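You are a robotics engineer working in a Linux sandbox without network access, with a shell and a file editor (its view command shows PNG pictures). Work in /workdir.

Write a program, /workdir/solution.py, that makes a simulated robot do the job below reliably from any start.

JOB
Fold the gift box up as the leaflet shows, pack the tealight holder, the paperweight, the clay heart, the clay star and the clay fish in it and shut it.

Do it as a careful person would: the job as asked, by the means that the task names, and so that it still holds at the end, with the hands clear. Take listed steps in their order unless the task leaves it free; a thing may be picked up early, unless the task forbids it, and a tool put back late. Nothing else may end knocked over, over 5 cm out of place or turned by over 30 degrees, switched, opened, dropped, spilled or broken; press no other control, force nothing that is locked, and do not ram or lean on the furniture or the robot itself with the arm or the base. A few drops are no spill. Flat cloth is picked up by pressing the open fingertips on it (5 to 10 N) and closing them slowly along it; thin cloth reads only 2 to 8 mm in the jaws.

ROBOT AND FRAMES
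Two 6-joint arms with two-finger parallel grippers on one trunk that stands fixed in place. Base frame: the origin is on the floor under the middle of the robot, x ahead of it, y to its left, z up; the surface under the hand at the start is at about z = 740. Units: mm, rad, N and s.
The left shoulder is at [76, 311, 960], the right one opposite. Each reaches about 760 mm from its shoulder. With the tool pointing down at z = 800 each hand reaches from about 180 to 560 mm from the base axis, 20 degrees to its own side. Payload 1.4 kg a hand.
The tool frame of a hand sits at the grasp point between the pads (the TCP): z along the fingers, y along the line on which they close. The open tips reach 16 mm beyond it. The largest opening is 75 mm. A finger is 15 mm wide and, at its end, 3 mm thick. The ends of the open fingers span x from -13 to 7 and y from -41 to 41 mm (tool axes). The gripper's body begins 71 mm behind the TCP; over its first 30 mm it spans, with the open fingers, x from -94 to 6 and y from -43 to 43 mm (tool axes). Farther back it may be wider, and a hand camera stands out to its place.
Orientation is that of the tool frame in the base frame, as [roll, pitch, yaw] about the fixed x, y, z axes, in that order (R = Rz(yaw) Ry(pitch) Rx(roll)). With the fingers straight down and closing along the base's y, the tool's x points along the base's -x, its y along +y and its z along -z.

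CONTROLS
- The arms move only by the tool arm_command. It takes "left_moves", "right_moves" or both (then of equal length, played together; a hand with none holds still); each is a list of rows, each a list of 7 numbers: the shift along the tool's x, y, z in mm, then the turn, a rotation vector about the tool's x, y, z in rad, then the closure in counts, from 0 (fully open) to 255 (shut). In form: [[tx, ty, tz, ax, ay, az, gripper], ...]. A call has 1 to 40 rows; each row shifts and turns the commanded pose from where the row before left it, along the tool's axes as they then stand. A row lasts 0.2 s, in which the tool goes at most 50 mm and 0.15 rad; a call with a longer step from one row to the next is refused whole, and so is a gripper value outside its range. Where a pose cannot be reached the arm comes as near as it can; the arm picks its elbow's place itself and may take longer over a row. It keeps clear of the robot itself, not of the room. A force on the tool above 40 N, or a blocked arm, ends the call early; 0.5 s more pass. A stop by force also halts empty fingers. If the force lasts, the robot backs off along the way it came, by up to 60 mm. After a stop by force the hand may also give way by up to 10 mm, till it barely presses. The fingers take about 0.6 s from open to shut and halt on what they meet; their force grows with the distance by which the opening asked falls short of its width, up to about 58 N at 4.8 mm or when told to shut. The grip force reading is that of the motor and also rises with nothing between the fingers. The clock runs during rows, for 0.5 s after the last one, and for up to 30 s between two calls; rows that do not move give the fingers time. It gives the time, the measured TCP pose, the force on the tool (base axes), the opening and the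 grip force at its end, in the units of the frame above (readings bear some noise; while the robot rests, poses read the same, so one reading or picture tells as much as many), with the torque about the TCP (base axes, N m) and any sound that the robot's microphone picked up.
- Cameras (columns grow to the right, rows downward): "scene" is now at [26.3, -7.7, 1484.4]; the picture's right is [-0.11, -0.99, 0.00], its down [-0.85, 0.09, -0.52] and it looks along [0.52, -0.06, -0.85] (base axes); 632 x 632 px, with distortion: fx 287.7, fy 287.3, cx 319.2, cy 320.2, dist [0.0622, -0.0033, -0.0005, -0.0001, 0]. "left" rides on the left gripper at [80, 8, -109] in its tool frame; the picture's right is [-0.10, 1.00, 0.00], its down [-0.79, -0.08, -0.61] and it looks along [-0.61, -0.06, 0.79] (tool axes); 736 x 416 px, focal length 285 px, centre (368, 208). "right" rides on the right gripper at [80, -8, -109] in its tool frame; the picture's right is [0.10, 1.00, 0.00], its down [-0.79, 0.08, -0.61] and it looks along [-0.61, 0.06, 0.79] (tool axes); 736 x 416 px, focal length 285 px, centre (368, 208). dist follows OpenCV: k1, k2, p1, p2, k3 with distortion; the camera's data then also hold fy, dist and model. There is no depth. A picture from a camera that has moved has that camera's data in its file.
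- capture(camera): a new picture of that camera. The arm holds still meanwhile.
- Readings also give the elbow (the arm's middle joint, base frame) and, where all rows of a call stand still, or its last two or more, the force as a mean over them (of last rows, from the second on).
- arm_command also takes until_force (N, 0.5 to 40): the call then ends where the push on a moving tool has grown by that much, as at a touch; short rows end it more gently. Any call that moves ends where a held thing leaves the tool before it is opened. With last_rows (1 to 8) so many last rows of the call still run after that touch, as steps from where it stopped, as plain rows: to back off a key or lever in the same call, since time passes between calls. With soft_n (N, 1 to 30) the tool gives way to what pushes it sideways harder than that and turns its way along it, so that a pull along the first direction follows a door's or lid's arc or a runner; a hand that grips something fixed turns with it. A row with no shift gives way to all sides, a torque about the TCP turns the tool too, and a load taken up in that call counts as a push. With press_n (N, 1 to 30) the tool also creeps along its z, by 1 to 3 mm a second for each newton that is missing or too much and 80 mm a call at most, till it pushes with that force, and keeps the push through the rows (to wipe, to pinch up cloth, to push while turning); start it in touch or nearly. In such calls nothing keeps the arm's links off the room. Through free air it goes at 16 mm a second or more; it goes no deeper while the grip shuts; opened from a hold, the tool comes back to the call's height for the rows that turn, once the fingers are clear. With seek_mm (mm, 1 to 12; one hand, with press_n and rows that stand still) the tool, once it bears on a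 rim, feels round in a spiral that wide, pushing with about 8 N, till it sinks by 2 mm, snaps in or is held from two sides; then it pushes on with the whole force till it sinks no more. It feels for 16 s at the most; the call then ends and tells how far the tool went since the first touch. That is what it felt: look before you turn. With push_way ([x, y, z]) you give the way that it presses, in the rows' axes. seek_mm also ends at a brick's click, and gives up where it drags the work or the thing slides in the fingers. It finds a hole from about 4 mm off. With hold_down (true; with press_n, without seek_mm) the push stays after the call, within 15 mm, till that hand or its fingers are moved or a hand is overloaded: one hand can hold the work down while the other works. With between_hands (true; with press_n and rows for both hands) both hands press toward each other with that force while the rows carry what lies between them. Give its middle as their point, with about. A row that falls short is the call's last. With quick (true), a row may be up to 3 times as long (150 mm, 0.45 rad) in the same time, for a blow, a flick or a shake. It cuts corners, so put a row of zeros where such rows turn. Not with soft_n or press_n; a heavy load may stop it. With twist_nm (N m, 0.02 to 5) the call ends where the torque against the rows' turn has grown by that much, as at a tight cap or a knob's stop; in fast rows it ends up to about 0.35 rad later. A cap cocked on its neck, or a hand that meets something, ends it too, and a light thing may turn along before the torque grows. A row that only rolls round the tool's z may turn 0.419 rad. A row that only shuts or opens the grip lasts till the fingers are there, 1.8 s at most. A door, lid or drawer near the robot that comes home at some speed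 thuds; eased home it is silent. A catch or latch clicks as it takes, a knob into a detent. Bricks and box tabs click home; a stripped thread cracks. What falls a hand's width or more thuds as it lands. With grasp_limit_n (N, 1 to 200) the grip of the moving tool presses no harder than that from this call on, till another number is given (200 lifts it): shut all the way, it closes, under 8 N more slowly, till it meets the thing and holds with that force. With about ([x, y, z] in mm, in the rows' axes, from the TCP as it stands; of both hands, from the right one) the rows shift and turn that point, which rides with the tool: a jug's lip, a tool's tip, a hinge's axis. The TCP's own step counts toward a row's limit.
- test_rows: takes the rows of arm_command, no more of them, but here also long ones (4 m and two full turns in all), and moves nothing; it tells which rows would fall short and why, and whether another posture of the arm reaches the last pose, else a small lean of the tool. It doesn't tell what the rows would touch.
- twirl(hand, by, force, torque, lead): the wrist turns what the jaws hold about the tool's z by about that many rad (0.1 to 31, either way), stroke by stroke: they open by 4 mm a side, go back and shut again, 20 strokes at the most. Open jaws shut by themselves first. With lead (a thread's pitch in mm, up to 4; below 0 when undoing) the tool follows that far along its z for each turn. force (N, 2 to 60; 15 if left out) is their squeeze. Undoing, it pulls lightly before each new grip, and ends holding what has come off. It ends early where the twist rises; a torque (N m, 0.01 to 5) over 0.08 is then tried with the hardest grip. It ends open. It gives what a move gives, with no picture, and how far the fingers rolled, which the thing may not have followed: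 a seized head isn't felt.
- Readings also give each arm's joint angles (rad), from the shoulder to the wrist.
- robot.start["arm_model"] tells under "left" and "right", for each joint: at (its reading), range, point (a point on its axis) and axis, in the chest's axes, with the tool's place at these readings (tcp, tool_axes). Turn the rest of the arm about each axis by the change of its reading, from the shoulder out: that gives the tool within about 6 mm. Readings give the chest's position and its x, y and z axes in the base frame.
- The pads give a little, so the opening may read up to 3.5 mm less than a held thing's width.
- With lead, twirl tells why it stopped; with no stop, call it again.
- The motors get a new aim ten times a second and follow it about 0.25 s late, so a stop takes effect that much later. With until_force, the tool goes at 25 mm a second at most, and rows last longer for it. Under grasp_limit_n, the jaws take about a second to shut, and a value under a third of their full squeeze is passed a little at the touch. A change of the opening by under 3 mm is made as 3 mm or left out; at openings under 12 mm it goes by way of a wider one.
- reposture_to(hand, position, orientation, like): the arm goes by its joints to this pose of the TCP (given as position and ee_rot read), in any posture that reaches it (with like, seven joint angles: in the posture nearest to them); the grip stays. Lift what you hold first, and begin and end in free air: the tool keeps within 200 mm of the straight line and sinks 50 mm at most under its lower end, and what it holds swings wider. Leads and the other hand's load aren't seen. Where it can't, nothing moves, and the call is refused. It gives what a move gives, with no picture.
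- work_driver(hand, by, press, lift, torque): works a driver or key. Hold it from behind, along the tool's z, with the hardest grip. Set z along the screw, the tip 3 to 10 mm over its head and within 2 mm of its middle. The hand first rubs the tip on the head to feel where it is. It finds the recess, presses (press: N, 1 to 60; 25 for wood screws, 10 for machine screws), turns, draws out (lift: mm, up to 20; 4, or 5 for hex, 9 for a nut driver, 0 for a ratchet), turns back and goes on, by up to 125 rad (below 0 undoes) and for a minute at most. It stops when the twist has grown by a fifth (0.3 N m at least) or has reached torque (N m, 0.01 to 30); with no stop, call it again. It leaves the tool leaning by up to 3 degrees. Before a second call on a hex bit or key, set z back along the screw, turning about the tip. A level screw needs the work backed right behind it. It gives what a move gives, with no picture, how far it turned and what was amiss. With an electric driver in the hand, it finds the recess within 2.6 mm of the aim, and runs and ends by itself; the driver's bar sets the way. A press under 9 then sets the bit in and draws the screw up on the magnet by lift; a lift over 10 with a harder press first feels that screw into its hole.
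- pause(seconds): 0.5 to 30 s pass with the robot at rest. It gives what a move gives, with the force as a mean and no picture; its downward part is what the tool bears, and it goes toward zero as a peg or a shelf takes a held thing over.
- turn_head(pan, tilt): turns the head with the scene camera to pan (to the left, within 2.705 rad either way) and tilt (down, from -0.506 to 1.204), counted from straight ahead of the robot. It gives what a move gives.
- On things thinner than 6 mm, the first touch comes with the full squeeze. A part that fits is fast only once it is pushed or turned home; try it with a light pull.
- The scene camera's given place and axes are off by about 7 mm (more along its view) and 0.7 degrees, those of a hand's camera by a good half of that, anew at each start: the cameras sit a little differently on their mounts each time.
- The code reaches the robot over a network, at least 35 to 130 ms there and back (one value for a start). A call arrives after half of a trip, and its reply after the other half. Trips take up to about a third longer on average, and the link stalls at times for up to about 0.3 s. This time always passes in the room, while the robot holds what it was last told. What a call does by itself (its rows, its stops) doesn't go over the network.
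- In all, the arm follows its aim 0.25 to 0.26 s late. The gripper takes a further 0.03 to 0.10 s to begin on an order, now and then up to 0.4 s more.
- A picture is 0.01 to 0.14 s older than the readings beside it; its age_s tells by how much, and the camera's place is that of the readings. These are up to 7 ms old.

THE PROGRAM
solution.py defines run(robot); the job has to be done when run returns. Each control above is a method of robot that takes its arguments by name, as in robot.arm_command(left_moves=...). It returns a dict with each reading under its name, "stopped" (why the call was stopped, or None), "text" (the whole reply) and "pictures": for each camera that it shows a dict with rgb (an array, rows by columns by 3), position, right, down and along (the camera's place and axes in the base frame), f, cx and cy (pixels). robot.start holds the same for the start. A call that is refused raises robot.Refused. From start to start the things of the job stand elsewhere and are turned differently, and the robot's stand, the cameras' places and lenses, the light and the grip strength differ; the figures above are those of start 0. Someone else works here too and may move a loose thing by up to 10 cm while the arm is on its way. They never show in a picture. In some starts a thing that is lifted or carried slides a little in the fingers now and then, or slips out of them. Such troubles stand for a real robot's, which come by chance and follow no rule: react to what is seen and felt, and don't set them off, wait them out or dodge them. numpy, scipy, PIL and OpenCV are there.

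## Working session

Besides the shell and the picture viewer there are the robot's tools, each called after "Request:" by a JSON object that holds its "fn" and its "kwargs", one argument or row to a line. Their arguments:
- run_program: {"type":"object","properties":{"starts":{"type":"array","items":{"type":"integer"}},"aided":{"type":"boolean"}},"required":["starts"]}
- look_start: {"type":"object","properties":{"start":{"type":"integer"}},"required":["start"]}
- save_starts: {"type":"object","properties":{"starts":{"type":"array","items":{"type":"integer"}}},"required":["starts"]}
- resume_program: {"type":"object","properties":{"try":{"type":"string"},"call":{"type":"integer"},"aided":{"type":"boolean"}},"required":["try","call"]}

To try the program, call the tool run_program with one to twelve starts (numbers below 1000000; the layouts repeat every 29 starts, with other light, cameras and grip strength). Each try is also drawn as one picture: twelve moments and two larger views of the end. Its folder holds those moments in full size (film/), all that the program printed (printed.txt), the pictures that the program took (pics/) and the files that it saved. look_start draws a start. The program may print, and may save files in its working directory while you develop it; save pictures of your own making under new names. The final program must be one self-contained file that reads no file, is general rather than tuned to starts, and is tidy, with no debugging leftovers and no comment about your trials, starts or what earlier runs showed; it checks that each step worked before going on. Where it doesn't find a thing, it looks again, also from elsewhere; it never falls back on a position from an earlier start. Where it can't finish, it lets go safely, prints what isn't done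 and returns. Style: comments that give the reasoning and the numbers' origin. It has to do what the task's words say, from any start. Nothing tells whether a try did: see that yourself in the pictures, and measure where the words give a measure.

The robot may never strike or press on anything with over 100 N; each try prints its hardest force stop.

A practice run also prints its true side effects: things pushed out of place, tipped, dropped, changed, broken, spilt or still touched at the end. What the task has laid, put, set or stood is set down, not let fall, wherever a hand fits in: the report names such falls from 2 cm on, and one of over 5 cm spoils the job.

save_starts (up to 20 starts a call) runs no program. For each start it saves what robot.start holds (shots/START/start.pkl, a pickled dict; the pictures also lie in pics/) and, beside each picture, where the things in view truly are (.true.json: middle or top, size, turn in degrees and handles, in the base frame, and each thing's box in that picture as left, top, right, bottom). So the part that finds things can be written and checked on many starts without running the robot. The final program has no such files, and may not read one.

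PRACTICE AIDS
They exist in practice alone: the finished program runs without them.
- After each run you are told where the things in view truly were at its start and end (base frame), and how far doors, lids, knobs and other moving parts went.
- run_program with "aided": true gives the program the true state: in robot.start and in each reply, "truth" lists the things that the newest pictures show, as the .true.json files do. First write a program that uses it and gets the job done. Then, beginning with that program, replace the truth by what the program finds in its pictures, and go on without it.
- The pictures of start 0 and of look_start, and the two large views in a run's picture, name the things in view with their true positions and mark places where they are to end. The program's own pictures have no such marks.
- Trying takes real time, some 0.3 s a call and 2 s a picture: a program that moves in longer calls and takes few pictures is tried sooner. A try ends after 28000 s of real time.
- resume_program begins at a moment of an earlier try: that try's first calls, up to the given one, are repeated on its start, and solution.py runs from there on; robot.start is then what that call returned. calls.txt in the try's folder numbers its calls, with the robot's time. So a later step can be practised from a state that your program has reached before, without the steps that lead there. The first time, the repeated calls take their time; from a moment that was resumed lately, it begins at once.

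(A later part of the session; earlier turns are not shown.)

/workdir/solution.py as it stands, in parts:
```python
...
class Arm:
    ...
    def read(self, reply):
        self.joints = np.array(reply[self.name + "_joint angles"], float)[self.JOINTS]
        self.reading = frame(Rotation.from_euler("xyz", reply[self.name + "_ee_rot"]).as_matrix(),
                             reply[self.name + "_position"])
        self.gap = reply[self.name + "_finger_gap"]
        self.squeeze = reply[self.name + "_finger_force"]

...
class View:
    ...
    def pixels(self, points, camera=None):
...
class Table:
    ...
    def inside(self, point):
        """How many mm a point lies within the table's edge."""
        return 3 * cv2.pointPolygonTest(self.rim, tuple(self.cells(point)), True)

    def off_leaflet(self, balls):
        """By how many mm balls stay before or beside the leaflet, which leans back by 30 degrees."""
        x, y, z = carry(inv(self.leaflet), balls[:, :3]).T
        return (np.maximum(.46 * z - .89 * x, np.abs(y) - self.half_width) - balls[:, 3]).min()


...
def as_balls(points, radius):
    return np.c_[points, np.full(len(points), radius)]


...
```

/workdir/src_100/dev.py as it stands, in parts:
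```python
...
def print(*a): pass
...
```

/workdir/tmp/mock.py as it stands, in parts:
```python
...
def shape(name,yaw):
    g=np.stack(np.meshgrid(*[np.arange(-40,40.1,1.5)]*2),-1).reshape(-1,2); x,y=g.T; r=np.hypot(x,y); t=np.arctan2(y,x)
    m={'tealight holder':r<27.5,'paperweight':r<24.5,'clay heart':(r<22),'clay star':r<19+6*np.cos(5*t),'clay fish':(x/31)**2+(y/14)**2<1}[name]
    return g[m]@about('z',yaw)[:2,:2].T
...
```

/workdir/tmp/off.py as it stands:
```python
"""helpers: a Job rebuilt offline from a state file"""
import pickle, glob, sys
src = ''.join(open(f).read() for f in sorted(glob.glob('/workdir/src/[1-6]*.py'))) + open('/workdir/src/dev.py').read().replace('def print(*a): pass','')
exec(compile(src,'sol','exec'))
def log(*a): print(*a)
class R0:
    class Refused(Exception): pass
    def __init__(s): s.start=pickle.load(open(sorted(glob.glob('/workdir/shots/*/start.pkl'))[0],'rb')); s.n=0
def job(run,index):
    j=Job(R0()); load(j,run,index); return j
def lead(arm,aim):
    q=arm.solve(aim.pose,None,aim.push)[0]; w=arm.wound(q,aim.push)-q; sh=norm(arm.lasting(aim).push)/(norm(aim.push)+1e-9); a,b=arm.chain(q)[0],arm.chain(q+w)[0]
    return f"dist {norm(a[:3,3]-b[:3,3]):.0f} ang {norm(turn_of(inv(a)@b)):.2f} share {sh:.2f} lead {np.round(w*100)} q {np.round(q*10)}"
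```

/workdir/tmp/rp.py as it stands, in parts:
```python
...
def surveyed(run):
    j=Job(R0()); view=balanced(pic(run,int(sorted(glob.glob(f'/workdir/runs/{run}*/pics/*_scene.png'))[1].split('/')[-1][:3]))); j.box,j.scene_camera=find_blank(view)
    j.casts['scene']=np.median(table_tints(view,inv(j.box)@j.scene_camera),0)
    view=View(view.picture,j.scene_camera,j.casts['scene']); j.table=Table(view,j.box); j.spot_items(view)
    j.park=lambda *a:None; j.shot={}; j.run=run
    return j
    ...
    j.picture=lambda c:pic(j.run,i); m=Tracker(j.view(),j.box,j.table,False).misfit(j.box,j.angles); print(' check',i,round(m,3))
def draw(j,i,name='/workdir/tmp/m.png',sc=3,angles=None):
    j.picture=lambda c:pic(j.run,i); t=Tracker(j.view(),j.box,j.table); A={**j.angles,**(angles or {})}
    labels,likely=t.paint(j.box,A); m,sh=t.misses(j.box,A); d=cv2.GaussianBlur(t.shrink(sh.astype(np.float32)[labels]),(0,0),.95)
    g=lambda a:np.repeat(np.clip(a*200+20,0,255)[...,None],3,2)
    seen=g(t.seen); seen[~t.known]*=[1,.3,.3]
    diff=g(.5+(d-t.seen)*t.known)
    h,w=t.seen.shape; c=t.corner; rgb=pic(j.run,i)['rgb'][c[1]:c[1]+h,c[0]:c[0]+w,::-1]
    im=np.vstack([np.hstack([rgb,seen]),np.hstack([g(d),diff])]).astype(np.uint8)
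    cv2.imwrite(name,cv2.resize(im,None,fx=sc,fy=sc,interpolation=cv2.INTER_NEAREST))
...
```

Request:
{"fn": "run_program", "kwargs": {
  "starts": [735,736,737,738,739,740,741,742,743,744,745,746]
}}

```text
start 735: the program ran to its end; ended at 1450 s after 507 calls; force stops 0; side effects: none; picture: runs/104_start735/film.png
truly, at the start (base frame, mm): gift box middle [439.0, 125.0, 741.0], turned 154.0 degrees; tealight holder middle [750.0, -305.0, 749.0], turned 3.0 degrees; gift box inside top [438.0, 124.0, 743.0], turned 154.0 degrees; paperweight middle [434.0, -492.0, 749.0], turned -91.0 degrees; clay heart middle [341.0, 372.0, 748.0], turned -44.0 degrees; clay star middle [695.0, 285.0, 748.0], turned -36.0 degrees; clay fish middle [444.0, 429.0, 748.0], turned -167.0 degrees; gift box right side middle [329.0, 178.0, 741.0], turned to 0.0 degrees (shut 90.0, open 0.0); gift box right lid wing middle [242.0, -27.0, 741.0], turned to 0.0 degrees (shut 90.0, open 0.0); gift box right front ear middle [378.0, 280.0, 741.0], turned to -0.0 degrees (shut 90.0, open 0.0); gift box lid middle [344.0, -72.0, 741.0], turned to -0.0 degrees (shut 90.0, open 0.0); gift box lid flap middle [300.0, -165.0, 741.0], turned to 0.0 degrees (shut 90.0, open 0.0); gift box right back ear middle [281.0, 77.0, 741.0], turned to 0.0 degrees (shut 90.0, open 0.0); gift box front wall middle [488.0, 227.0, 741.0], turned to -0.0 degrees (shut 90.0, open 0.0); gift box back wall middle [391.0, 24.0, 741.0], turned to -0.0 degrees (shut 90.0, open 0.0); gift box wall top middle [500.0, 253.0, 741.0], turned to -0.0 degrees (shut 90.0, open 0.0)
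truly, at the end (base frame, mm): clay star middle [431.0, 57.0, 751.0], turned 27.0 degrees; gift box wall top middle [387.0, 107.0, 792.0], turned to 94.9 degrees (shut 90.0, open 0.0); gift box front wall middle [387.0, 111.0, 767.0], turned to 89.5 degrees (shut 90.0, open 0.0); gift box inner wall middle [387.0, 103.0, 767.0], turned to 84.3 degrees (shut 90.0, open 0.0)
truly, parts that move: gift box right side turns from 90 (shut) to 0 (open) degrees: 0 at the start, -0.4 to 146.2 on the way, 89.8 at the end; gift box right lid wing turns from 90 (shut) to 0 (open) degrees: 0 at the start, 0 to 163.1 on the way, 94.9 at the end; gift box right front ear turns from 90 (shut) to 0 (open) degrees: -0 at the start, -27.9 to 147.1 on the way, 89.6 at the end; gift box lid turns from 90 (shut) to 0 (open) degrees: -0 at the start, -1 to 94 on the way, 94 at the end; gift box lid flap turns from 90 (shut) to 0 (open) degrees: 0 at the start, -0.1 to 109 on the way, 85.8 at the end; gift box right back ear turns from 90 (shut) to 0 (open) degrees: 0 at the start, -27.9 to 161.4 on the way, 89.5 at the end; gift box front wall turns from 90 (shut) to 0 (open) degrees: -0 at the start, -0.1 to 90.4 on the way, 89.5 at the end; gift box back wall turns from 90 (shut) to 0 (open) degrees: -0 at the start, -1.5 to 90.5 on the way, 87.6 at the end
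The box is folded, packed and shut.

start 736: the program ran to its end; ended at 1513 s after 544 calls; force stops 0; side effects: none; picture: runs/104_start736/film.png
truly, at the start (base frame, mm): gift box middle [400.0, 62.0, 741.0], turned 156.0 degrees; tealight holder middle [343.0, -341.0, 749.0], turned -55.0 degrees; gift box inside top [399.0, 60.0, 743.0], turned 156.0 degrees; paperweight middle [441.0, -366.0, 749.0], turned 130.0 degrees; clay heart middle [410.0, 330.0, 748.0], turned -39.0 degrees; clay star middle [483.0, 448.0, 748.0], turned 176.0 degrees; clay fish middle [547.0, 296.0, 748.0], turned 52.0 degrees; gift box lid middle [311.0, -139.0, 741.0], turned to 0.0 degrees (shut 90.0, open 0.0); gift box back wall middle [354.0, -41.0, 741.0], turned to -0.0 degrees (shut 90.0, open 0.0); gift box right front ear middle [334.0, 214.0, 741.0], turned to -0.0 degrees (shut 90.0, open 0.0); gift box inner wall middle [468.0, 217.0, 741.0], turned to -0.0 degrees (shut 90.0, open 0.0); gift box right lid wing middle [208.0, -97.0, 741.0], turned to 0.0 degrees (shut 90.0, open 0.0); gift box wall top middle [457.0, 191.0, 741.0], turned to -0.0 degrees (shut 90.0, open 0.0); gift box front wall middle [445.0, 164.0, 741.0], turned to -0.0 degrees (shut 90.0, open 0.0); gift box left lid wing middle [412.0, -187.0, 741.0], turned to 0.0 degrees (shut 90.0, open 0.0); gift box right back ear middle [243.0, 9.0, 741.0], turned to 0.0 degrees (shut 90.0, open 0.0)
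truly, at the end (base frame, mm): clay star middle [436.0, 58.0, 751.0], turned 16.0 degrees; gift box wall top middle [389.0, 105.0, 792.0], turned to 94.9 degrees (shut 90.0, open 0.0); gift box front wall middle [389.0, 108.0, 767.0], turned to 89.5 degrees (shut 90.0, open 0.0); gift box inner wall middle [389.0, 101.0, 767.0], turned to 84.3 degrees (shut 90.0, open 0.0)
truly, parts that move: gift box lid turns from 90 (shut) to 0 (open) degrees: 0 at the start, -1 to 94.6 on the way, 94.6 at the end; gift box back wall turns from 90 (shut) to 0 (open) degrees: -0 at the start, -1.6 to 90.5 on the way, 87.7 at the end; gift box right front ear turns from 90 (shut) to 0 (open) degrees: -0 at the start, -26.4 to 146.8 on the way, 89.6 at the end; gift box inner wall turns from 90 (shut) to 0 (open) degrees: -0 at the start, -0 to 95.3 on the way, 84.3 at the end; gift box right lid wing turns from 90 (shut) to 0 (open) degrees: 0 at the start, 0 to 163.2 on the way, 94.6 at the end; gift box wall top turns from 90 (shut) to 0 (open) degrees: -0 at the start, -0.2 to 141.7 on the way, 94.9 at the end; gift box front wall turns from 90 (shut) to 0 (open) degrees: -0 at the start, -0.1 to 90.5 on the way, 89.5 at the end; gift box left lid wing turns from 90 (shut) to 0 (open) degrees: 0 at the start, 0 to 158.8 on the way, 92.7 at the end
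The box is folded, packed and shut.

start 737: the program ran to its end; ended at 1495 s after 519 calls; force stops 0; side effects: none; picture: runs/104_start737/film.png
truly, at the start (base frame, mm): gift box middle [362.0, -25.0, 741.0], turned 154.0 degrees; tealight holder middle [570.0, -477.0, 749.0], turned 93.0 degrees; gift box inside top [361.0, -27.0, 743.0], turned 154.0 degrees; paperweight middle [304.0, -454.0, 749.0], turned -45.0 degrees; clay heart middle [541.0, 249.0, 748.0], turned 134.0 degrees; clay star middle [244.0, 341.0, 748.0], turned 65.0 degrees; clay fish middle [352.0, 371.0, 748.0], turned 173.0 degrees; gift box right front ear middle [302.0, 130.0, 741.0], turned to -0.0 degrees (shut 90.0, open 0.0); gift box inner wall middle [437.0, 127.0, 741.0], turned to -0.0 degrees (shut 90.0, open 0.0); gift box wall top middle [424.0, 102.0, 741.0], turned to -0.0 degrees (shut 90.0, open 0.0); gift box front wall middle [411.0, 76.0, 741.0], turned to -0.0 degrees (shut 90.0, open 0.0); gift box right side middle [252.0, 29.0, 741.0], turned to 0.0 degrees (shut 90.0, open 0.0); gift box lid flap middle [219.0, -314.0, 741.0], turned to 0.0 degrees (shut 90.0, open 0.0); gift box left front ear middle [521.0, 22.0, 741.0], turned to -0.0 degrees (shut 90.0, open 0.0); gift box left lid wing middle [363.0, -274.0, 741.0], turned to 0.0 degrees (shut 90.0, open 0.0); gift box left side middle [471.0, -79.0, 741.0], turned to 0.0 degrees (shut 90.0, open 0.0)
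truly, at the end (base frame, mm): clay star middle [434.0, 42.0, 751.0], turned -142.0 degrees; gift box wall top middle [384.0, 93.0, 792.0], turned to 92.9 degrees (shut 90.0, open 0.0); gift box front wall middle [384.0, 96.0, 767.0], turned to 89.5 degrees (shut 90.0, open 0.0)
truly, parts that move: gift box right front ear turns from 90 (shut) to 0 (open) degrees: -0 at the start, -23.1 to 146.8 on the way, 89.6 at the end; gift box inner wall turns from 90 (shut) to 0 (open) degrees: -0 at the start, -0 to 110.8 on the way, 86.4 at the end; gift box wall top turns from 90 (shut) to 0 (open) degrees: -0 at the start, -0.2 to 142 on the way, 92.9 at the end; gift box front wall turns from 90 (shut) to 0 (open) degrees: -0 at the start, -0.1 to 90.3 on the way, 89.5 at the end; gift box right side turns from 90 (shut) to 0 (open) degrees: 0 at the start, 0 to 144.4 on the way, 89.5 at the end; gift box lid flap turns from 90 (shut) to 0 (open) degrees: 0 at the start, 0 to 108.8 on the way, 85.7 at the end; gift box left front ear turns from 90 (shut) to 0 (open) degrees: -0 at the start, -27.9 to 147.1 on the way, 89.6 at the end; gift box left lid wing turns from 90 (shut) to 0 (open) degrees: 0 at the start, 0 to 160.1 on the way, 92.9 at the end
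The box is folded, packed and shut.

start 738: the program ran to its end; ended at 1521 s after 530 calls; force stops 0; side effects: none; picture: runs/104_start738/film.png
truly, at the start (base frame, mm): gift box middle [384.0, 80.0, 741.0], turned 170.0 degrees; tealight holder middle [602.0, -288.0, 749.0], turned 70.0 degrees; gift box inside top [384.0, 78.0, 743.0], turned 170.0 degrees; paperweight middle [423.0, -362.0, 749.0], turned -6.0 degrees; clay heart middle [352.0, 389.0, 748.0], turned -162.0 degrees; clay star middle [285.0, 273.0, 748.0], turned -25.0 degrees; clay fish middle [533.0, 423.0, 748.0], turned -123.0 degrees; gift box inner wall middle [413.0, 247.0, 741.0], turned to -0.0 degrees (shut 90.0, open 0.0); gift box wall top middle [408.0, 219.0, 741.0], turned to -0.0 degrees (shut 90.0, open 0.0); gift box front wall middle [403.0, 190.0, 741.0], turned to -0.0 degrees (shut 90.0, open 0.0); gift box lid middle [346.0, -136.0, 741.0], turned to 0.0 degrees (shut 90.0, open 0.0); gift box back wall middle [365.0, -31.0, 741.0], turned to -0.0 degrees (shut 90.0, open 0.0); gift box right lid wing middle [236.0, -121.0, 741.0], turned to 0.0 degrees (shut 90.0, open 0.0); gift box right front ear middle [283.0, 211.0, 741.0], turned to -0.0 degrees (shut 90.0, open 0.0); gift box right back ear middle [245.0, -10.0, 741.0], turned to 0.0 degrees (shut 90.0, open 0.0); gift box lid flap middle [329.0, -237.0, 741.0], turned to 0.0 degrees (shut 90.0, open 0.0)
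truly, at the end (base frame, mm): gift box middle [385.0, 18.0, 741.0], turned -179.0 degrees; clay star middle [437.0, 54.0, 751.0], turned -140.0 degrees; gift box wall top middle [383.0, 101.0, 793.0], turned to 85.6 degrees (shut 90.0, open 0.0); gift box front wall middle [383.0, 105.0, 767.0], turned to 89.5 degrees (shut 90.0, open 0.0); gift box inner wall middle [383.0, 98.0, 768.0], turned to 93.7 degrees (shut 90.0, open 0.0)
truly, parts that move: gift box inner wall turns from 90 (shut) to 0 (open) degrees: -0 at the start, -0 to 109.3 on the way, 93.7 at the end; gift box wall top turns from 90 (shut) to 0 (open) degrees: -0 at the start, -0.2 to 141.2 on the way, 85.6 at the end; gift box front wall turns from 90 (shut) to 0 (open) degrees: -0 at the start, -0.1 to 90.2 on the way, 89.5 at the end; gift box lid turns from 90 (shut) to 0 (open) degrees: 0 at the start, -1 to 93.3 on the way, 93.3 at the end; gift box back wall turns from 90 (shut) to 0 (open) degrees: -0 at the start, -2.2 to 90.5 on the way, 87.6 at the end; gift box right lid wing turns from 90 (shut) to 0 (open) degrees: 0 at the start, 0 to 154.6 on the way, 90.1 at the end; gift box right front ear turns from 90 (shut) to 0 (open) degrees: -0 at the start, -27.7 to 146.5 on the way, 89.6 at the end; gift box right back ear turns from 90 (shut) to 0 (open) degrees: 0 at the start, -27.7 to 161.4 on the way, 89.4 at the end
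The box is folded, packed and shut.

start 739: the program ran to its end; ended at 1524 s after 532 calls; force stops 0; side effects: none; picture: runs/104_start739/film.png
truly, at the start (base frame, mm): gift box middle [481.0, 69.0, 741.0], turned -169.0 degrees; tealight holder middle [411.0, -412.0, 749.0], turned 85.0 degrees; gift box inside top [482.0, 67.0, 743.0], turned -169.0 degrees; paperweight middle [697.0, -372.0, 749.0], turned -142.0 degrees; clay heart middle [471.0, 371.0, 748.0], turned -2.0 degrees; clay star middle [384.0, 308.0, 748.0], turned 85.0 degrees; gift box right front ear middle [340.0, 155.0, 741.0], turned to -0.0 degrees (shut 90.0, open 0.0); gift box wall top middle [454.0, 207.0, 741.0], turned to -0.0 degrees (shut 90.0, open 0.0); gift box inner wall middle [448.0, 235.0, 741.0], turned to -0.0 degrees (shut 90.0, open 0.0); gift box front wall middle [460.0, 179.0, 741.0], turned to -0.0 degrees (shut 90.0, open 0.0); gift box right side middle [361.0, 45.0, 741.0], turned to 0.0 degrees (shut 90.0, open 0.0); gift box left front ear middle [579.0, 203.0, 741.0], turned to -0.0 degrees (shut 90.0, open 0.0); gift box right back ear middle [383.0, -65.0, 741.0], turned to 0.0 degrees (shut 90.0, open 0.0); gift box left side middle [601.0, 92.0, 741.0], turned to 0.0 degrees (shut 90.0, open 0.0); gift box back wall middle [503.0, -42.0, 741.0], turned to -0.0 degrees (shut 90.0, open 0.0); gift box lid flap middle [543.0, -247.0, 741.0], turned to 0.0 degrees (shut 90.0, open 0.0)
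truly, at the end (base frame, mm): gift box middle [432.0, 49.0, 741.0], turned -178.0 degrees; paperweight middle [481.0, 9.0, 752.0], turned -142.0 degrees; clay heart middle [378.0, 75.0, 751.0], turned -41.0 degrees; clay star middle [477.0, 83.0, 751.0], turned -64.0 degrees; clay fish middle [427.0, 22.0, 751.0], turned 99.0 degrees; gift box wall top middle [428.0, 132.0, 792.0], turned to 91.2 degrees (shut 90.0, open 0.0); gift box front wall middle [428.0, 136.0, 767.0], turned to 89.5 degrees (shut 90.0, open 0.0); gift box inner wall middle [429.0, 129.0, 767.0], turned to 88.2 degrees (shut 90.0, open 0.0)
truly, parts that move: gift box right front ear turns from 90 (shut) to 0 (open) degrees: -0 at the start, -19 to 147.4 on the way, 89.6 at the end; gift box wall top turns from 90 (shut) to 0 (open) degrees: -0 at the start, -0.2 to 141.5 on the way, 91.2 at the end; gift box inner wall turns from 90 (shut) to 0 (open) degrees: -0 at the start, -0 to 109.7 on the way, 88.2 at the end; gift box front wall turns from 90 (shut) to 0 (open) degrees: -0 at the start, -0.1 to 90.7 on the way, 89.5 at the end; gift box right side turns from 90 (shut) to 0 (open) degrees: 0 at the start, -0.8 to 143 on the way, 89.2 at the end; gift box left front ear turns from 90 (shut) to 0 (open) degrees: -0 at the start, -10.3 to 146.8 on the way, 89.6 at the end; gift box right back ear turns from 90 (shut) to 0 (open) degrees: 0 at the start, -19 to 161.2 on the way, 89.5 at the end; gift box left side turns from 90 (shut) to 0 (open) degrees: 0 at the start, 0 to 139.6 on the way, 89.2 at the end
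The box is folded, packed and shut.

start 740: the program ran to its end; ended at 1590 s after 571 calls; force stops 0; side effects: none; picture: runs/104_start740/film.png
truly, at the start (base frame, mm): gift box middle [484.0, 75.0, 741.0], turned 172.0 degrees; tealight holder middle [413.0, -497.0, 749.0], turned 97.0 degrees; gift box inside top [484.0, 74.0, 743.0], turned 172.0 degrees; paperweight middle [643.0, -338.0, 749.0], turned -160.0 degrees; clay heart middle [421.0, 387.0, 748.0], turned 126.0 degrees; clay star middle [701.0, 327.0, 748.0], turned 129.0 degrees; clay fish middle [768.0, 234.0, 748.0], turned -109.0 degrees; gift box right front ear middle [379.0, 204.0, 741.0], turned to -0.0 degrees (shut 90.0, open 0.0); gift box right side middle [363.0, 93.0, 741.0], turned to 0.0 degrees (shut 90.0, open 0.0); gift box front wall middle [500.0, 187.0, 741.0], turned to -0.0 degrees (shut 90.0, open 0.0); gift box wall top middle [504.0, 215.0, 741.0], turned to -0.0 degrees (shut 90.0, open 0.0); gift box inner wall middle [508.0, 243.0, 741.0], turned to -0.0 degrees (shut 90.0, open 0.0); gift box right back ear middle [347.0, -18.0, 741.0], turned to 0.0 degrees (shut 90.0, open 0.0); gift box lid flap middle [438.0, -243.0, 741.0], turned to 0.0 degrees (shut 90.0, open 0.0); gift box back wall middle [468.0, -36.0, 741.0], turned to -0.0 degrees (shut 90.0, open 0.0); gift box left front ear middle [621.0, 169.0, 741.0], turned to -0.0 degrees (shut 90.0, open 0.0)
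truly, at the end (base frame, mm): clay star middle [447.0, 34.0, 751.0], turned 178.0 degrees; gift box wall top middle [387.0, 97.0, 793.0], turned to 88.1 degrees (shut 90.0, open 0.0); gift box front wall middle [387.0, 100.0, 767.0], turned to 89.4 degrees (shut 90.0, open 0.0)
truly, parts that move: gift box right front ear turns from 90 (shut) to 0 (open) degrees: -0 at the start, -23.6 to 147 on the way, 89.6 at the end; gift box right side turns from 90 (shut) to 0 (open) degrees: 0 at the start, 0 to 144.6 on the way, 89.1 at the end; gift box front wall turns from 90 (shut) to 0 (open) degrees: -0 at the start, -0.1 to 90.8 on the way, 89.4 at the end; gift box wall top turns from 90 (shut) to 0 (open) degrees: -0 at the start, -0.2 to 140 on the way, 88.1 at the end; gift box inner wall turns from 90 (shut) to 0 (open) degrees: -0 at the start, -0 to 100 on the way, 91.1 at the end; gift box right back ear turns from 90 (shut) to 0 (open) degrees: 0 at the start, -23.6 to 161.6 on the way, 89.6 at the end; gift box lid flap turns from 90 (shut) to 0 (open) degrees: 0 at the start, -0.1 to 110.3 on the way, 86.3 at the end; gift box back wall turns from 90 (shut) to 0 (open) degrees: -0 at the start, -1.8 to 90.5 on the way, 87.6 at the end
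The box is folded, packed and shut.

start 741: the program ran to its end; ended at 1482 s after 518 calls; force stops 0; side effects: none; picture: runs/104_start741/film.png
truly, at the start (base frame, mm): gift box middle [438.0, 121.0, 741.0], turned -164.0 degrees; tealight holder middle [461.0, -410.0, 749.0], turned -71.0 degrees; gift box inside top [438.0, 119.0, 743.0], turned -164.0 degrees; paperweight middle [573.0, -332.0, 749.0], turned 30.0 degrees; clay heart middle [710.0, 403.0, 748.0], turned -126.0 degrees; clay star middle [346.0, 411.0, 748.0], turned -91.0 degrees; clay fish middle [583.0, 325.0, 748.0], turned 161.0 degrees; gift box inner wall middle [390.0, 284.0, 741.0], turned to -0.0 degrees (shut 90.0, open 0.0); gift box wall top middle [398.0, 256.0, 741.0], turned to -0.0 degrees (shut 90.0, open 0.0); gift box right front ear middle [289.0, 195.0, 741.0], turned to -0.0 degrees (shut 90.0, open 0.0); gift box front wall middle [406.0, 229.0, 741.0], turned to -0.0 degrees (shut 90.0, open 0.0); gift box lid flap middle [528.0, -188.0, 741.0], turned to 0.0 degrees (shut 90.0, open 0.0); gift box right lid wing middle [393.0, -124.0, 741.0], turned to 0.0 degrees (shut 90.0, open 0.0); gift box left front ear middle [523.0, 263.0, 741.0], turned to -0.0 degrees (shut 90.0, open 0.0)
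truly, at the end (base frame, mm): clay star middle [426.0, 45.0, 751.0], turned 111.0 degrees; gift box wall top middle [382.0, 97.0, 792.0], turned to 94.9 degrees (shut 90.0, open 0.0); gift box front wall middle [382.0, 101.0, 767.0], turned to 89.5 degrees (shut 90.0, open 0.0); gift box inner wall middle [382.0, 93.0, 767.0], turned to 84.3 degrees (shut 90.0, open 0.0)
truly, parts that move: gift box inner wall turns from 90 (shut) to 0 (open) degrees: -0 at the start, -0 to 109.9 on the way, 84.3 at the end; gift box wall top turns from 90 (shut) to 0 (open) degrees: -0 at the start, -0.2 to 143.8 on the way, 94.9 at the end; gift box right front ear turns from 90 (shut) to 0 (open) degrees: -0 at the start, -27.6 to 146.9 on the way, 89.6 at the end; gift box front wall turns from 90 (shut) to 0 (open) degrees: -0 at the start, -0.1 to 91 on the way, 89.5 at the end; gift box lid flap turns from 90 (shut) to 0 (open) degrees: 0 at the start, -0.1 to 110.5 on the way, 85.3 at the end; gift box right lid wing turns from 90 (shut) to 0 (open) degrees: 0 at the start, -0.1 to 165.3 on the way, 95.9 at the end; gift box left front ear turns from 90 (shut) to 0 (open) degrees: -0 at the start, -8.9 to 147.3 on the way, 89.6 at the end; gift box right side turns from 90 (shut) to 0 (open) degrees: 0 at the start, 0 to 146.1 on the way, 89.8 at the end
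The box is folded, packed and shut.

start 742: the program ran to its end; ended at 1673 s after 584 calls; force stops 0; side effects: none; picture: runs/104_start742/film.png
truly, at the start (base frame, mm): gift box middle [384.0, 102.0, 741.0], turned 175.0 degrees; tealight holder middle [428.0, -351.0, 749.0], turned 166.0 degrees; gift box inside top [384.0, 100.0, 743.0], turned 175.0 degrees; paperweight middle [565.0, -336.0, 749.0], turned 142.0 degrees; clay heart middle [312.0, 501.0, 748.0], turned -11.0 degrees; clay star middle [313.0, 365.0, 748.0], turned 160.0 degrees; clay fish middle [550.0, 442.0, 748.0], turned 93.0 degrees; gift box right front ear middle [272.0, 225.0, 741.0], turned to -0.0 degrees (shut 90.0, open 0.0); gift box front wall middle [394.0, 214.0, 741.0], turned to -0.0 degrees (shut 90.0, open 0.0); gift box wall top middle [396.0, 243.0, 741.0], turned to -0.0 degrees (shut 90.0, open 0.0); gift box inner wall middle [399.0, 271.0, 741.0], turned to -0.0 degrees (shut 90.0, open 0.0); gift box right side middle [262.0, 113.0, 741.0], turned to 0.0 degrees (shut 90.0, open 0.0); gift box left front ear middle [515.0, 203.0, 741.0], turned to -0.0 degrees (shut 90.0, open 0.0); gift box lid flap middle [355.0, -218.0, 741.0], turned to 0.0 degrees (shut 90.0, open 0.0); gift box left side middle [505.0, 91.0, 741.0], turned to 0.0 degrees (shut 90.0, open 0.0); gift box right back ear middle [252.0, 2.0, 741.0], turned to 0.0 degrees (shut 90.0, open 0.0)
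truly, at the end (base frame, mm): gift box middle [380.0, 20.0, 741.0], turned -178.0 degrees; clay star middle [425.0, 54.0, 751.0], turned 13.0 degrees; gift box wall top middle [378.0, 103.0, 792.0], turned to 93.2 degrees (shut 90.0, open 0.0); gift box front wall middle [378.0, 107.0, 767.0], turned to 89.5 degrees (shut 90.0, open 0.0); gift box inner wall middle [378.0, 99.0, 767.0], turned to 86.0 degrees (shut 90.0, open 0.0)
truly, parts that move: gift box right front ear turns from 90 (shut) to 0 (open) degrees: -0 at the start, -27.9 to 146.6 on the way, 89.6 at the end; gift box front wall turns from 90 (shut) to 0 (open) degrees: -0 at the start, -0.1 to 90.7 on the way, 89.5 at the end; gift box wall top turns from 90 (shut) to 0 (open) degrees: -0 at the start, -0.2 to 145.5 on the way, 93.2 at the end; gift box inner wall turns from 90 (shut) to 0 (open) degrees: -0 at the start, -0 to 108.8 on the way, 86 at the end; gift box right side turns from 90 (shut) to 0 (open) degrees: 0 at the start, 0 to 146.2 on the way, 89.6 at the end; gift box left front ear turns from 90 (shut) to 0 (open) degrees: -0 at the start, -26.1 to 147.4 on the way, 89.6 at the end; gift box lid flap turns from 90 (shut) to 0 (open) degrees: 0 at the start, -0.1 to 109.3 on the way, 85.3 at the end; gift box left side turns from 90 (shut) to 0 (open) degrees: 0 at the start, 0 to 145.5 on the way, 89.6 at the end
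Trouble: the jaws did not get the clay heart
The box is folded, packed and shut.

start 743: the program ran to its end; ended at 1764 s after 632 calls; force stops 1, the hardest at 40 N; side effects: none; picture: runs/104_start743/film.png
truly, at the start (base frame, mm): gift box middle [412.0, 98.0, 741.0], turned -178.0 degrees; tealight holder middle [312.0, -414.0, 749.0], turned 127.0 degrees; gift box inside top [412.0, 97.0, 743.0], turned -178.0 degrees; paperweight middle [535.0, -299.0, 749.0], turned -63.0 degrees; clay heart middle [389.0, 496.0, 748.0], turned 177.0 degrees; clay star middle [292.0, 346.0, 748.0], turned -171.0 degrees; clay fish middle [554.0, 331.0, 748.0], turned 111.0 degrees; gift box right front ear middle [287.0, 207.0, 741.0], turned to -0.0 degrees (shut 90.0, open 0.0); gift box wall top middle [408.0, 240.0, 741.0], turned to -0.0 degrees (shut 90.0, open 0.0); gift box inner wall middle [407.0, 268.0, 741.0], turned to -0.0 degrees (shut 90.0, open 0.0); gift box front wall middle [409.0, 211.0, 741.0], turned to -0.0 degrees (shut 90.0, open 0.0); gift box right side middle [290.0, 95.0, 741.0], turned to 0.0 degrees (shut 90.0, open 0.0); gift box left front ear middle [531.0, 215.0, 741.0], turned to -0.0 degrees (shut 90.0, open 0.0); gift box lid flap middle [422.0, -223.0, 741.0], turned to 0.0 degrees (shut 90.0, open 0.0); gift box left side middle [534.0, 102.0, 741.0], turned to 0.0 degrees (shut 90.0, open 0.0); gift box right back ear middle [294.0, -17.0, 741.0], turned to 0.0 degrees (shut 90.0, open 0.0)
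truly, at the end (base frame, mm): clay star middle [441.0, 43.0, 751.0], turned 77.0 degrees; gift box wall top middle [396.0, 92.0, 792.0], turned to 91.6 degrees (shut 90.0, open 0.0); gift box front wall middle [396.0, 96.0, 767.0], turned to 89.4 degrees (shut 90.0, open 0.0); gift box inner wall middle [396.0, 88.0, 767.0], turned to 87.6 degrees (shut 90.0, open 0.0)
truly, parts that move: gift box right front ear turns from 90 (shut) to 0 (open) degrees: -0 at the start, -10.5 to 147.1 on the way, 89.6 at the end; gift box wall top turns from 90 (shut) to 0 (open) degrees: -0 at the start, -0.2 to 140.2 on the way, 91.6 at the end; gift box inner wall turns from 90 (shut) to 0 (open) degrees: -0 at the start, -0 to 102.9 on the way, 87.6 at the end; gift box front wall turns from 90 (shut) to 0 (open) degrees: -0 at the start, -0.1 to 90.3 on the way, 89.4 at the end; gift box right side turns from 90 (shut) to 0 (open) degrees: 0 at the start, 0 to 139.7 on the way, 89.3 at the end; gift box left front ear turns from 90 (shut) to 0 (open) degrees: -0 at the start, -19.8 to 147 on the way, 89.6 at the end; gift box lid flap turns from 90 (shut) to 0 (open) degrees: 0 at the start, -0.1 to 108.7 on the way, 86.1 at the end; gift box left side turns from 90 (shut) to 0 (open) degrees: 0 at the start, 0 to 143.3 on the way, 89.4 at the end
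Trouble: a pose was out of reach
While the hands backed out: a pose was out of reach
Trouble: stopped in row 5 (right hand): the force on the tool passed its limit at 40 N (the readings are from after the stop); the commanded pose is now the measured one
While the hands backed out: a pose was out of reach
The box is folded, packed and shut.

start 744: the program ran to its end; ended at 1466 s after 537 calls; force stops 0; side effects: none; picture: runs/104_start744/film.png
truly, at the start (base frame, mm): gift box middle [442.0, 10.0, 741.0], turned -172.0 degrees; tealight holder middle [539.0, -443.0, 749.0], turned -73.0 degrees; gift box inside top [443.0, 8.0, 743.0], turned -172.0 degrees; paperweight middle [371.0, -439.0, 749.0], turned -78.0 degrees; clay heart middle [316.0, 271.0, 748.0], turned -161.0 degrees; clay star middle [740.0, 274.0, 748.0], turned -146.0 degrees; clay fish middle [551.0, 265.0, 748.0], turned -42.0 degrees; gift box right lid wing middle [361.0, -226.0, 741.0], turned to 0.0 degrees (shut 90.0, open 0.0); gift box lid flap middle [486.0, -309.0, 741.0], turned to 0.0 degrees (shut 90.0, open 0.0); gift box lid middle [472.0, -208.0, 741.0], turned to 0.0 degrees (shut 90.0, open 0.0); gift box inner wall middle [420.0, 178.0, 741.0], turned to -0.0 degrees (shut 90.0, open 0.0); gift box right back ear middle [337.0, -117.0, 741.0], turned to 0.0 degrees (shut 90.0, open 0.0); gift box wall top middle [424.0, 150.0, 741.0], turned to -0.0 degrees (shut 90.0, open 0.0)
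truly, at the end (base frame, mm): clay star middle [443.0, 75.0, 751.0], turned -98.0 degrees; gift box wall top middle [388.0, 113.0, 793.0], turned to 85.5 degrees (shut 90.0, open 0.0); gift box front wall middle [388.0, 116.0, 767.0], turned to 89.5 degrees (shut 90.0, open 0.0)
truly, parts that move: gift box right lid wing turns from 90 (shut) to 0 (open) degrees: 0 at the start, 0 to 155.5 on the way, 92.3 at the end; gift box lid flap turns from 90 (shut) to 0 (open) degrees: 0 at the start, 0 to 108.1 on the way, 85.6 at the end; gift box lid turns from 90 (shut) to 0 (open) degrees: 0 at the start, -1 to 93.5 on the way, 93.5 at the end; gift box inner wall turns from 90 (shut) to 0 (open) degrees: -0 at the start, -0 to 107.7 on the way, 94.2 at the end; gift box right back ear turns from 90 (shut) to 0 (open) degrees: 0 at the start, -15.8 to 161 on the way, 89.7 at the end; gift box wall top turns from 90 (shut) to 0 (open) degrees: -0 at the start, -0.2 to 146.7 on the way, 85.5 at the end; gift box right front ear turns from 90 (shut) to 0 (open) degrees: -0 at the start, -15.9 to 146.8 on the way, 89.6 at the end; gift box front wall turns from 90 (shut) to 0 (open) degrees: -0 at the start, -0.1 to 90.9 on the way, 89.5 at the end
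The box is folded, packed and shut.

start 745: the program ran to its end; ended at 1702 s after 778 calls; force stops 0; side effects: none; picture: runs/104_start745/film.png
truly, at the start (base frame, mm): gift box middle [471.0, 10.0, 741.0], turned -177.0 degrees; tealight holder middle [374.0, -436.0, 749.0], turned -5.0 degrees; gift box inside top [471.0, 8.0, 743.0], turned -177.0 degrees; paperweight middle [628.0, -410.0, 749.0], turned 0.0 degrees; clay heart middle [577.0, 281.0, 748.0], turned -18.0 degrees; clay star middle [382.0, 244.0, 748.0], turned -1.0 degrees; clay fish middle [749.0, 169.0, 748.0], turned 42.0 degrees; gift box lid flap middle [485.0, -311.0, 741.0], turned to 0.0 degrees (shut 90.0, open 0.0); gift box right lid wing middle [369.0, -217.0, 741.0], turned to 0.0 degrees (shut 90.0, open 0.0); gift box lid middle [480.0, -209.0, 741.0], turned to 0.0 degrees (shut 90.0, open 0.0); gift box inner wall middle [463.0, 180.0, 741.0], turned to -0.0 degrees (shut 90.0, open 0.0); gift box right front ear middle [344.0, 117.0, 741.0], turned to -0.0 degrees (shut 90.0, open 0.0)
truly, at the end (base frame, mm): gift box middle [393.0, 16.0, 742.0], turned 178.0 degrees; tealight holder middle [374.0, -436.0, 749.0], turned -5.0 degrees; gift box inside top [393.0, 14.0, 743.0], turned 178.0 degrees; paperweight middle [628.0, -410.0, 749.0], turned 0.0 degrees; clay heart middle [577.0, 281.0, 748.0], turned -18.0 degrees; clay star middle [370.0, 392.0, 748.0], turned 33.0 degrees; clay fish middle [749.0, 169.0, 748.0], turned 42.0 degrees; gift box lid flap middle [384.0, -298.0, 758.0], turned to 50.1 degrees (shut 90.0, open 0.0); gift box right lid wing middle [297.0, -204.0, 761.0], turned to 95.6 degrees (shut 90.0, open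 0.0); gift box lid middle [387.0, -204.0, 741.0], turned to 0.1 degrees (shut 90.0, open 0.0); gift box left lid wing middle [479.0, -209.0, 761.0], turned to 91.3 degrees (shut 90.0, open 0.0); gift box wall top middle [395.0, 99.0, 793.0], turned to 82.3 degrees (shut 90.0, open 0.0)
truly, parts that move: gift box lid flap turns from 90 (shut) to 0 (open) degrees: 0 at the start, 0 to 88.9 on the way, 50.1 at the end; gift box right lid wing turns from 90 (shut) to 0 (open) degrees: 0 at the start, 0 to 163.2 on the way, 95.6 at the end; gift box lid turns from 90 (shut) to 0 (open) degrees: 0 at the start, -0.1 to 1.8 on the way, 0.1 at the end; gift box inner wall turns from 90 (shut) to 0 (open) degrees: -0 at the start, -0 to 99.5 on the way, 96.9 at the end; gift box right front ear turns from 90 (shut) to 0 (open) degrees: -0 at the start, -25 to 147.7 on the way, 89.6 at the end; gift box right back ear turns from 90 (shut) to 0 (open) degrees: 0 at the start, -25 to 161.5 on the way, 94.5 at the end; gift box wall top turns from 90 (shut) to 0 (open) degrees: -0 at the start, -0.2 to 141 on the way, 82.3 at the end; gift box back wall turns from 90 (shut) to 0 (open) degrees: -0 at the start, -2.3 to 0.2 on the way, -0.1 at the end
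Trouble: the clay fish is not in sight
Trouble: the clay fish is not in sight
Trouble: the clay fish is not in sight
Trouble: the clay fish is not in sight
Trouble: the clay fish is not in sight
Trouble: the clay fish is not in sight
Trouble: the clay fish is not in sight
Trouble: the clay fish is not in sight
Trouble: the clay fish is not in sight
Trouble: the clay fish is not in sight
Trouble: the clay fish is not in sight
Gave up: the clay fish is not in the box. Not done: pack the clay fish; pack the tealight holder; pack the paperweight; pack the clay heart; pack the clay star; check the packing; shut the box.

start 746: the program ran to its end; ended at 1560 s after 538 calls; force stops 1, the hardest at 40 N; side effects: none; picture: runs/104_start746/film.png
truly, at the start (base frame, mm): gift box middle [418.0, 141.0, 741.0], turned -179.0 degrees; tealight holder middle [649.0, -250.0, 749.0], turned -151.0 degrees; gift box inside top [418.0, 139.0, 743.0], turned -179.0 degrees; paperweight middle [412.0, -380.0, 749.0], turned -119.0 degrees; clay heart middle [437.0, 433.0, 748.0], turned 15.0 degrees; clay star middle [602.0, 459.0, 748.0], turned 68.0 degrees; clay fish middle [308.0, 470.0, 748.0], turned 75.0 degrees; gift box right back ear middle [297.0, 28.0, 741.0], turned to 0.0 degrees (shut 90.0, open 0.0); gift box right lid wing middle [308.0, -83.0, 741.0], turned to 0.0 degrees (shut 90.0, open 0.0); gift box right front ear middle [294.0, 252.0, 741.0], turned to -0.0 degrees (shut 90.0, open 0.0); gift box inner wall middle [416.0, 310.0, 741.0], turned to -0.0 degrees (shut 90.0, open 0.0); gift box wall top middle [416.0, 282.0, 741.0], turned to -0.0 degrees (shut 90.0, open 0.0); gift box front wall middle [416.0, 253.0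, 741.0], turned to -0.0 degrees (shut 90.0, open 0.0); gift box back wall middle [419.0, 28.0, 741.0], turned to -0.0 degrees (shut 90.0, open 0.0); gift box lid middle [420.0, -79.0, 741.0], turned to 0.0 degrees (shut 90.0, open 0.0); gift box right side middle [295.0, 139.0, 741.0], turned to 0.0 degrees (shut 90.0, open 0.0)
truly, at the end (base frame, mm): clay star middle [446.0, 75.0, 751.0], turned 84.0 degrees; gift box wall top middle [389.0, 116.0, 792.0], turned to 93.1 degrees (shut 90.0, open 0.0); gift box front wall middle [389.0, 119.0, 767.0], turned to 89.5 degrees (shut 90.0, open 0.0); gift box inner wall middle [389.0, 112.0, 767.0], turned to 86.1 degrees (shut 90.0, open 0.0)
truly, parts that move: gift box right back ear turns from 90 (shut) to 0 (open) degrees: 0 at the start, -24.9 to 161.3 on the way, 89.5 at the end; gift box right lid wing turns from 90 (shut) to 0 (open) degrees: 0 at the start, 0 to 156.7 on the way, 91 at the end; gift box right front ear turns from 90 (shut) to 0 (open) degrees: -0 at the start, -25 to 146.8 on the way, 89.6 at the end; gift box inner wall turns from 90 (shut) to 0 (open) degrees: -0 at the start, -0 to 109.7 on the way, 86.1 at the end; gift box wall top turns from 90 (shut) to 0 (open) degrees: -0 at the start, -0.2 to 144.3 on the way, 93.1 at the end; gift box front wall turns from 90 (shut) to 0 (open) degrees: -0 at the start, -0.1 to 90.6 on the way, 89.5 at the end; gift box back wall turns from 90 (shut) to 0 (open) degrees: -0 at the start, -1.8 to 90.5 on the way, 87.7 at the end; gift box lid turns from 90 (shut) to 0 (open) degrees: 0 at the start, -0.9 to 94.5 on the way, 94.5 at the end
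Trouble: stopped in row 5 (left hand): the force on the tool passed its limit at 40 N (the readings are from after the stop); the commanded pose is now the measured one
The box is folded, packed and shut.
```

```bash
cd /workdir && cmp solution.py tmp/final_104.py && python3 - <<'EOF'
import glob,cv2,numpy as np
T=[]
for d in sorted(glob.glob('runs/104_start*')):
    fs=sorted(glob.glob(d+'/pics/*_scene.png'))
    for f in (fs[-3],fs[-1]):
        im=cv2.imread(f)[295:400,255:395]; im=cv2.resize(im,None,fx=1.7,fy=1.7,interpolation=cv2.INTER_CUBIC); cv2.putText(im,d[-3:]+' '+f.split('/')[-1][:3],(2,12),0,.45,(0,255,255),1); T.append(im)
a=np.vstack([np.hstack(T[i:i+6]) for i in range(0,24,6)])
fs=sorted(glob.glob('runs/104_start745/pics/*_scene.png'))
b=np.hstack([cv2.resize(cv2.imread(f)[215:335,190:350],(a.shape[1]//2,a.shape[1]*3//8),interpolation=cv2.INTER_CUBIC) for f in (fs[1],fs[-1])])
cv2.imwrite('tmp/m.png',np.vstack([a[:,:b.shape[1]],b]))
EOF
cat > tmp/t718.py <<'EOF'
exec(open('/workdir/tmp/rp.py').read())
j=surveyed('104_start745'); print({k:v.middle.round() for k,v in j.items.items()}, j.box[:2,3], j.table.leaflet[:2,3], j.casts)
v=j.table.bare; P=np.array([749+j.box[0,3]-471,169+j.box[1,3]-10,756.]); u,w=v.pixels(P).round().astype(int); print(u,w,j.table.inside(P),j.table.off_leaflet(as_balls([P*[1,1,0]+[0,0,740]],0)))
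for r in v.shows['clay fish'][w-9:w+10,u-14:u+15]: print(''.join('.#'[int(x)] for x in r))
print((v.tint-j.casts['scene'])[w-1:w+2,u-2:u+3].reshape(-1,2).mean(0).round(3).tolist())
EOF
python3 tmp/t718.py
```

```text
{'tealight holder': array([ 382., -444.,  740.]), 'paperweight': array([ 635., -416.,  740.]), 'clay heart': array([584., 276., 740.]), 'clay star': array([386., 234., 740.])} [477.    3.4] [678.3 -69. ] {'scene': array([-0.1,  0.1], dtype=float32)}
275 259 179.78299347079093 -29.590752770172827
.............................
.............................
.............................
.............................
.............................
..........###................
........######...............
.......##########............
.......############..........
.......#############.........
........#############........
.........#############.......
..........############.......
...........###########.......
...........###########.......
............##########.......
.............########........
..............#######........
.............................
[-0.20999999344348907, 0.20800000429153442]
```

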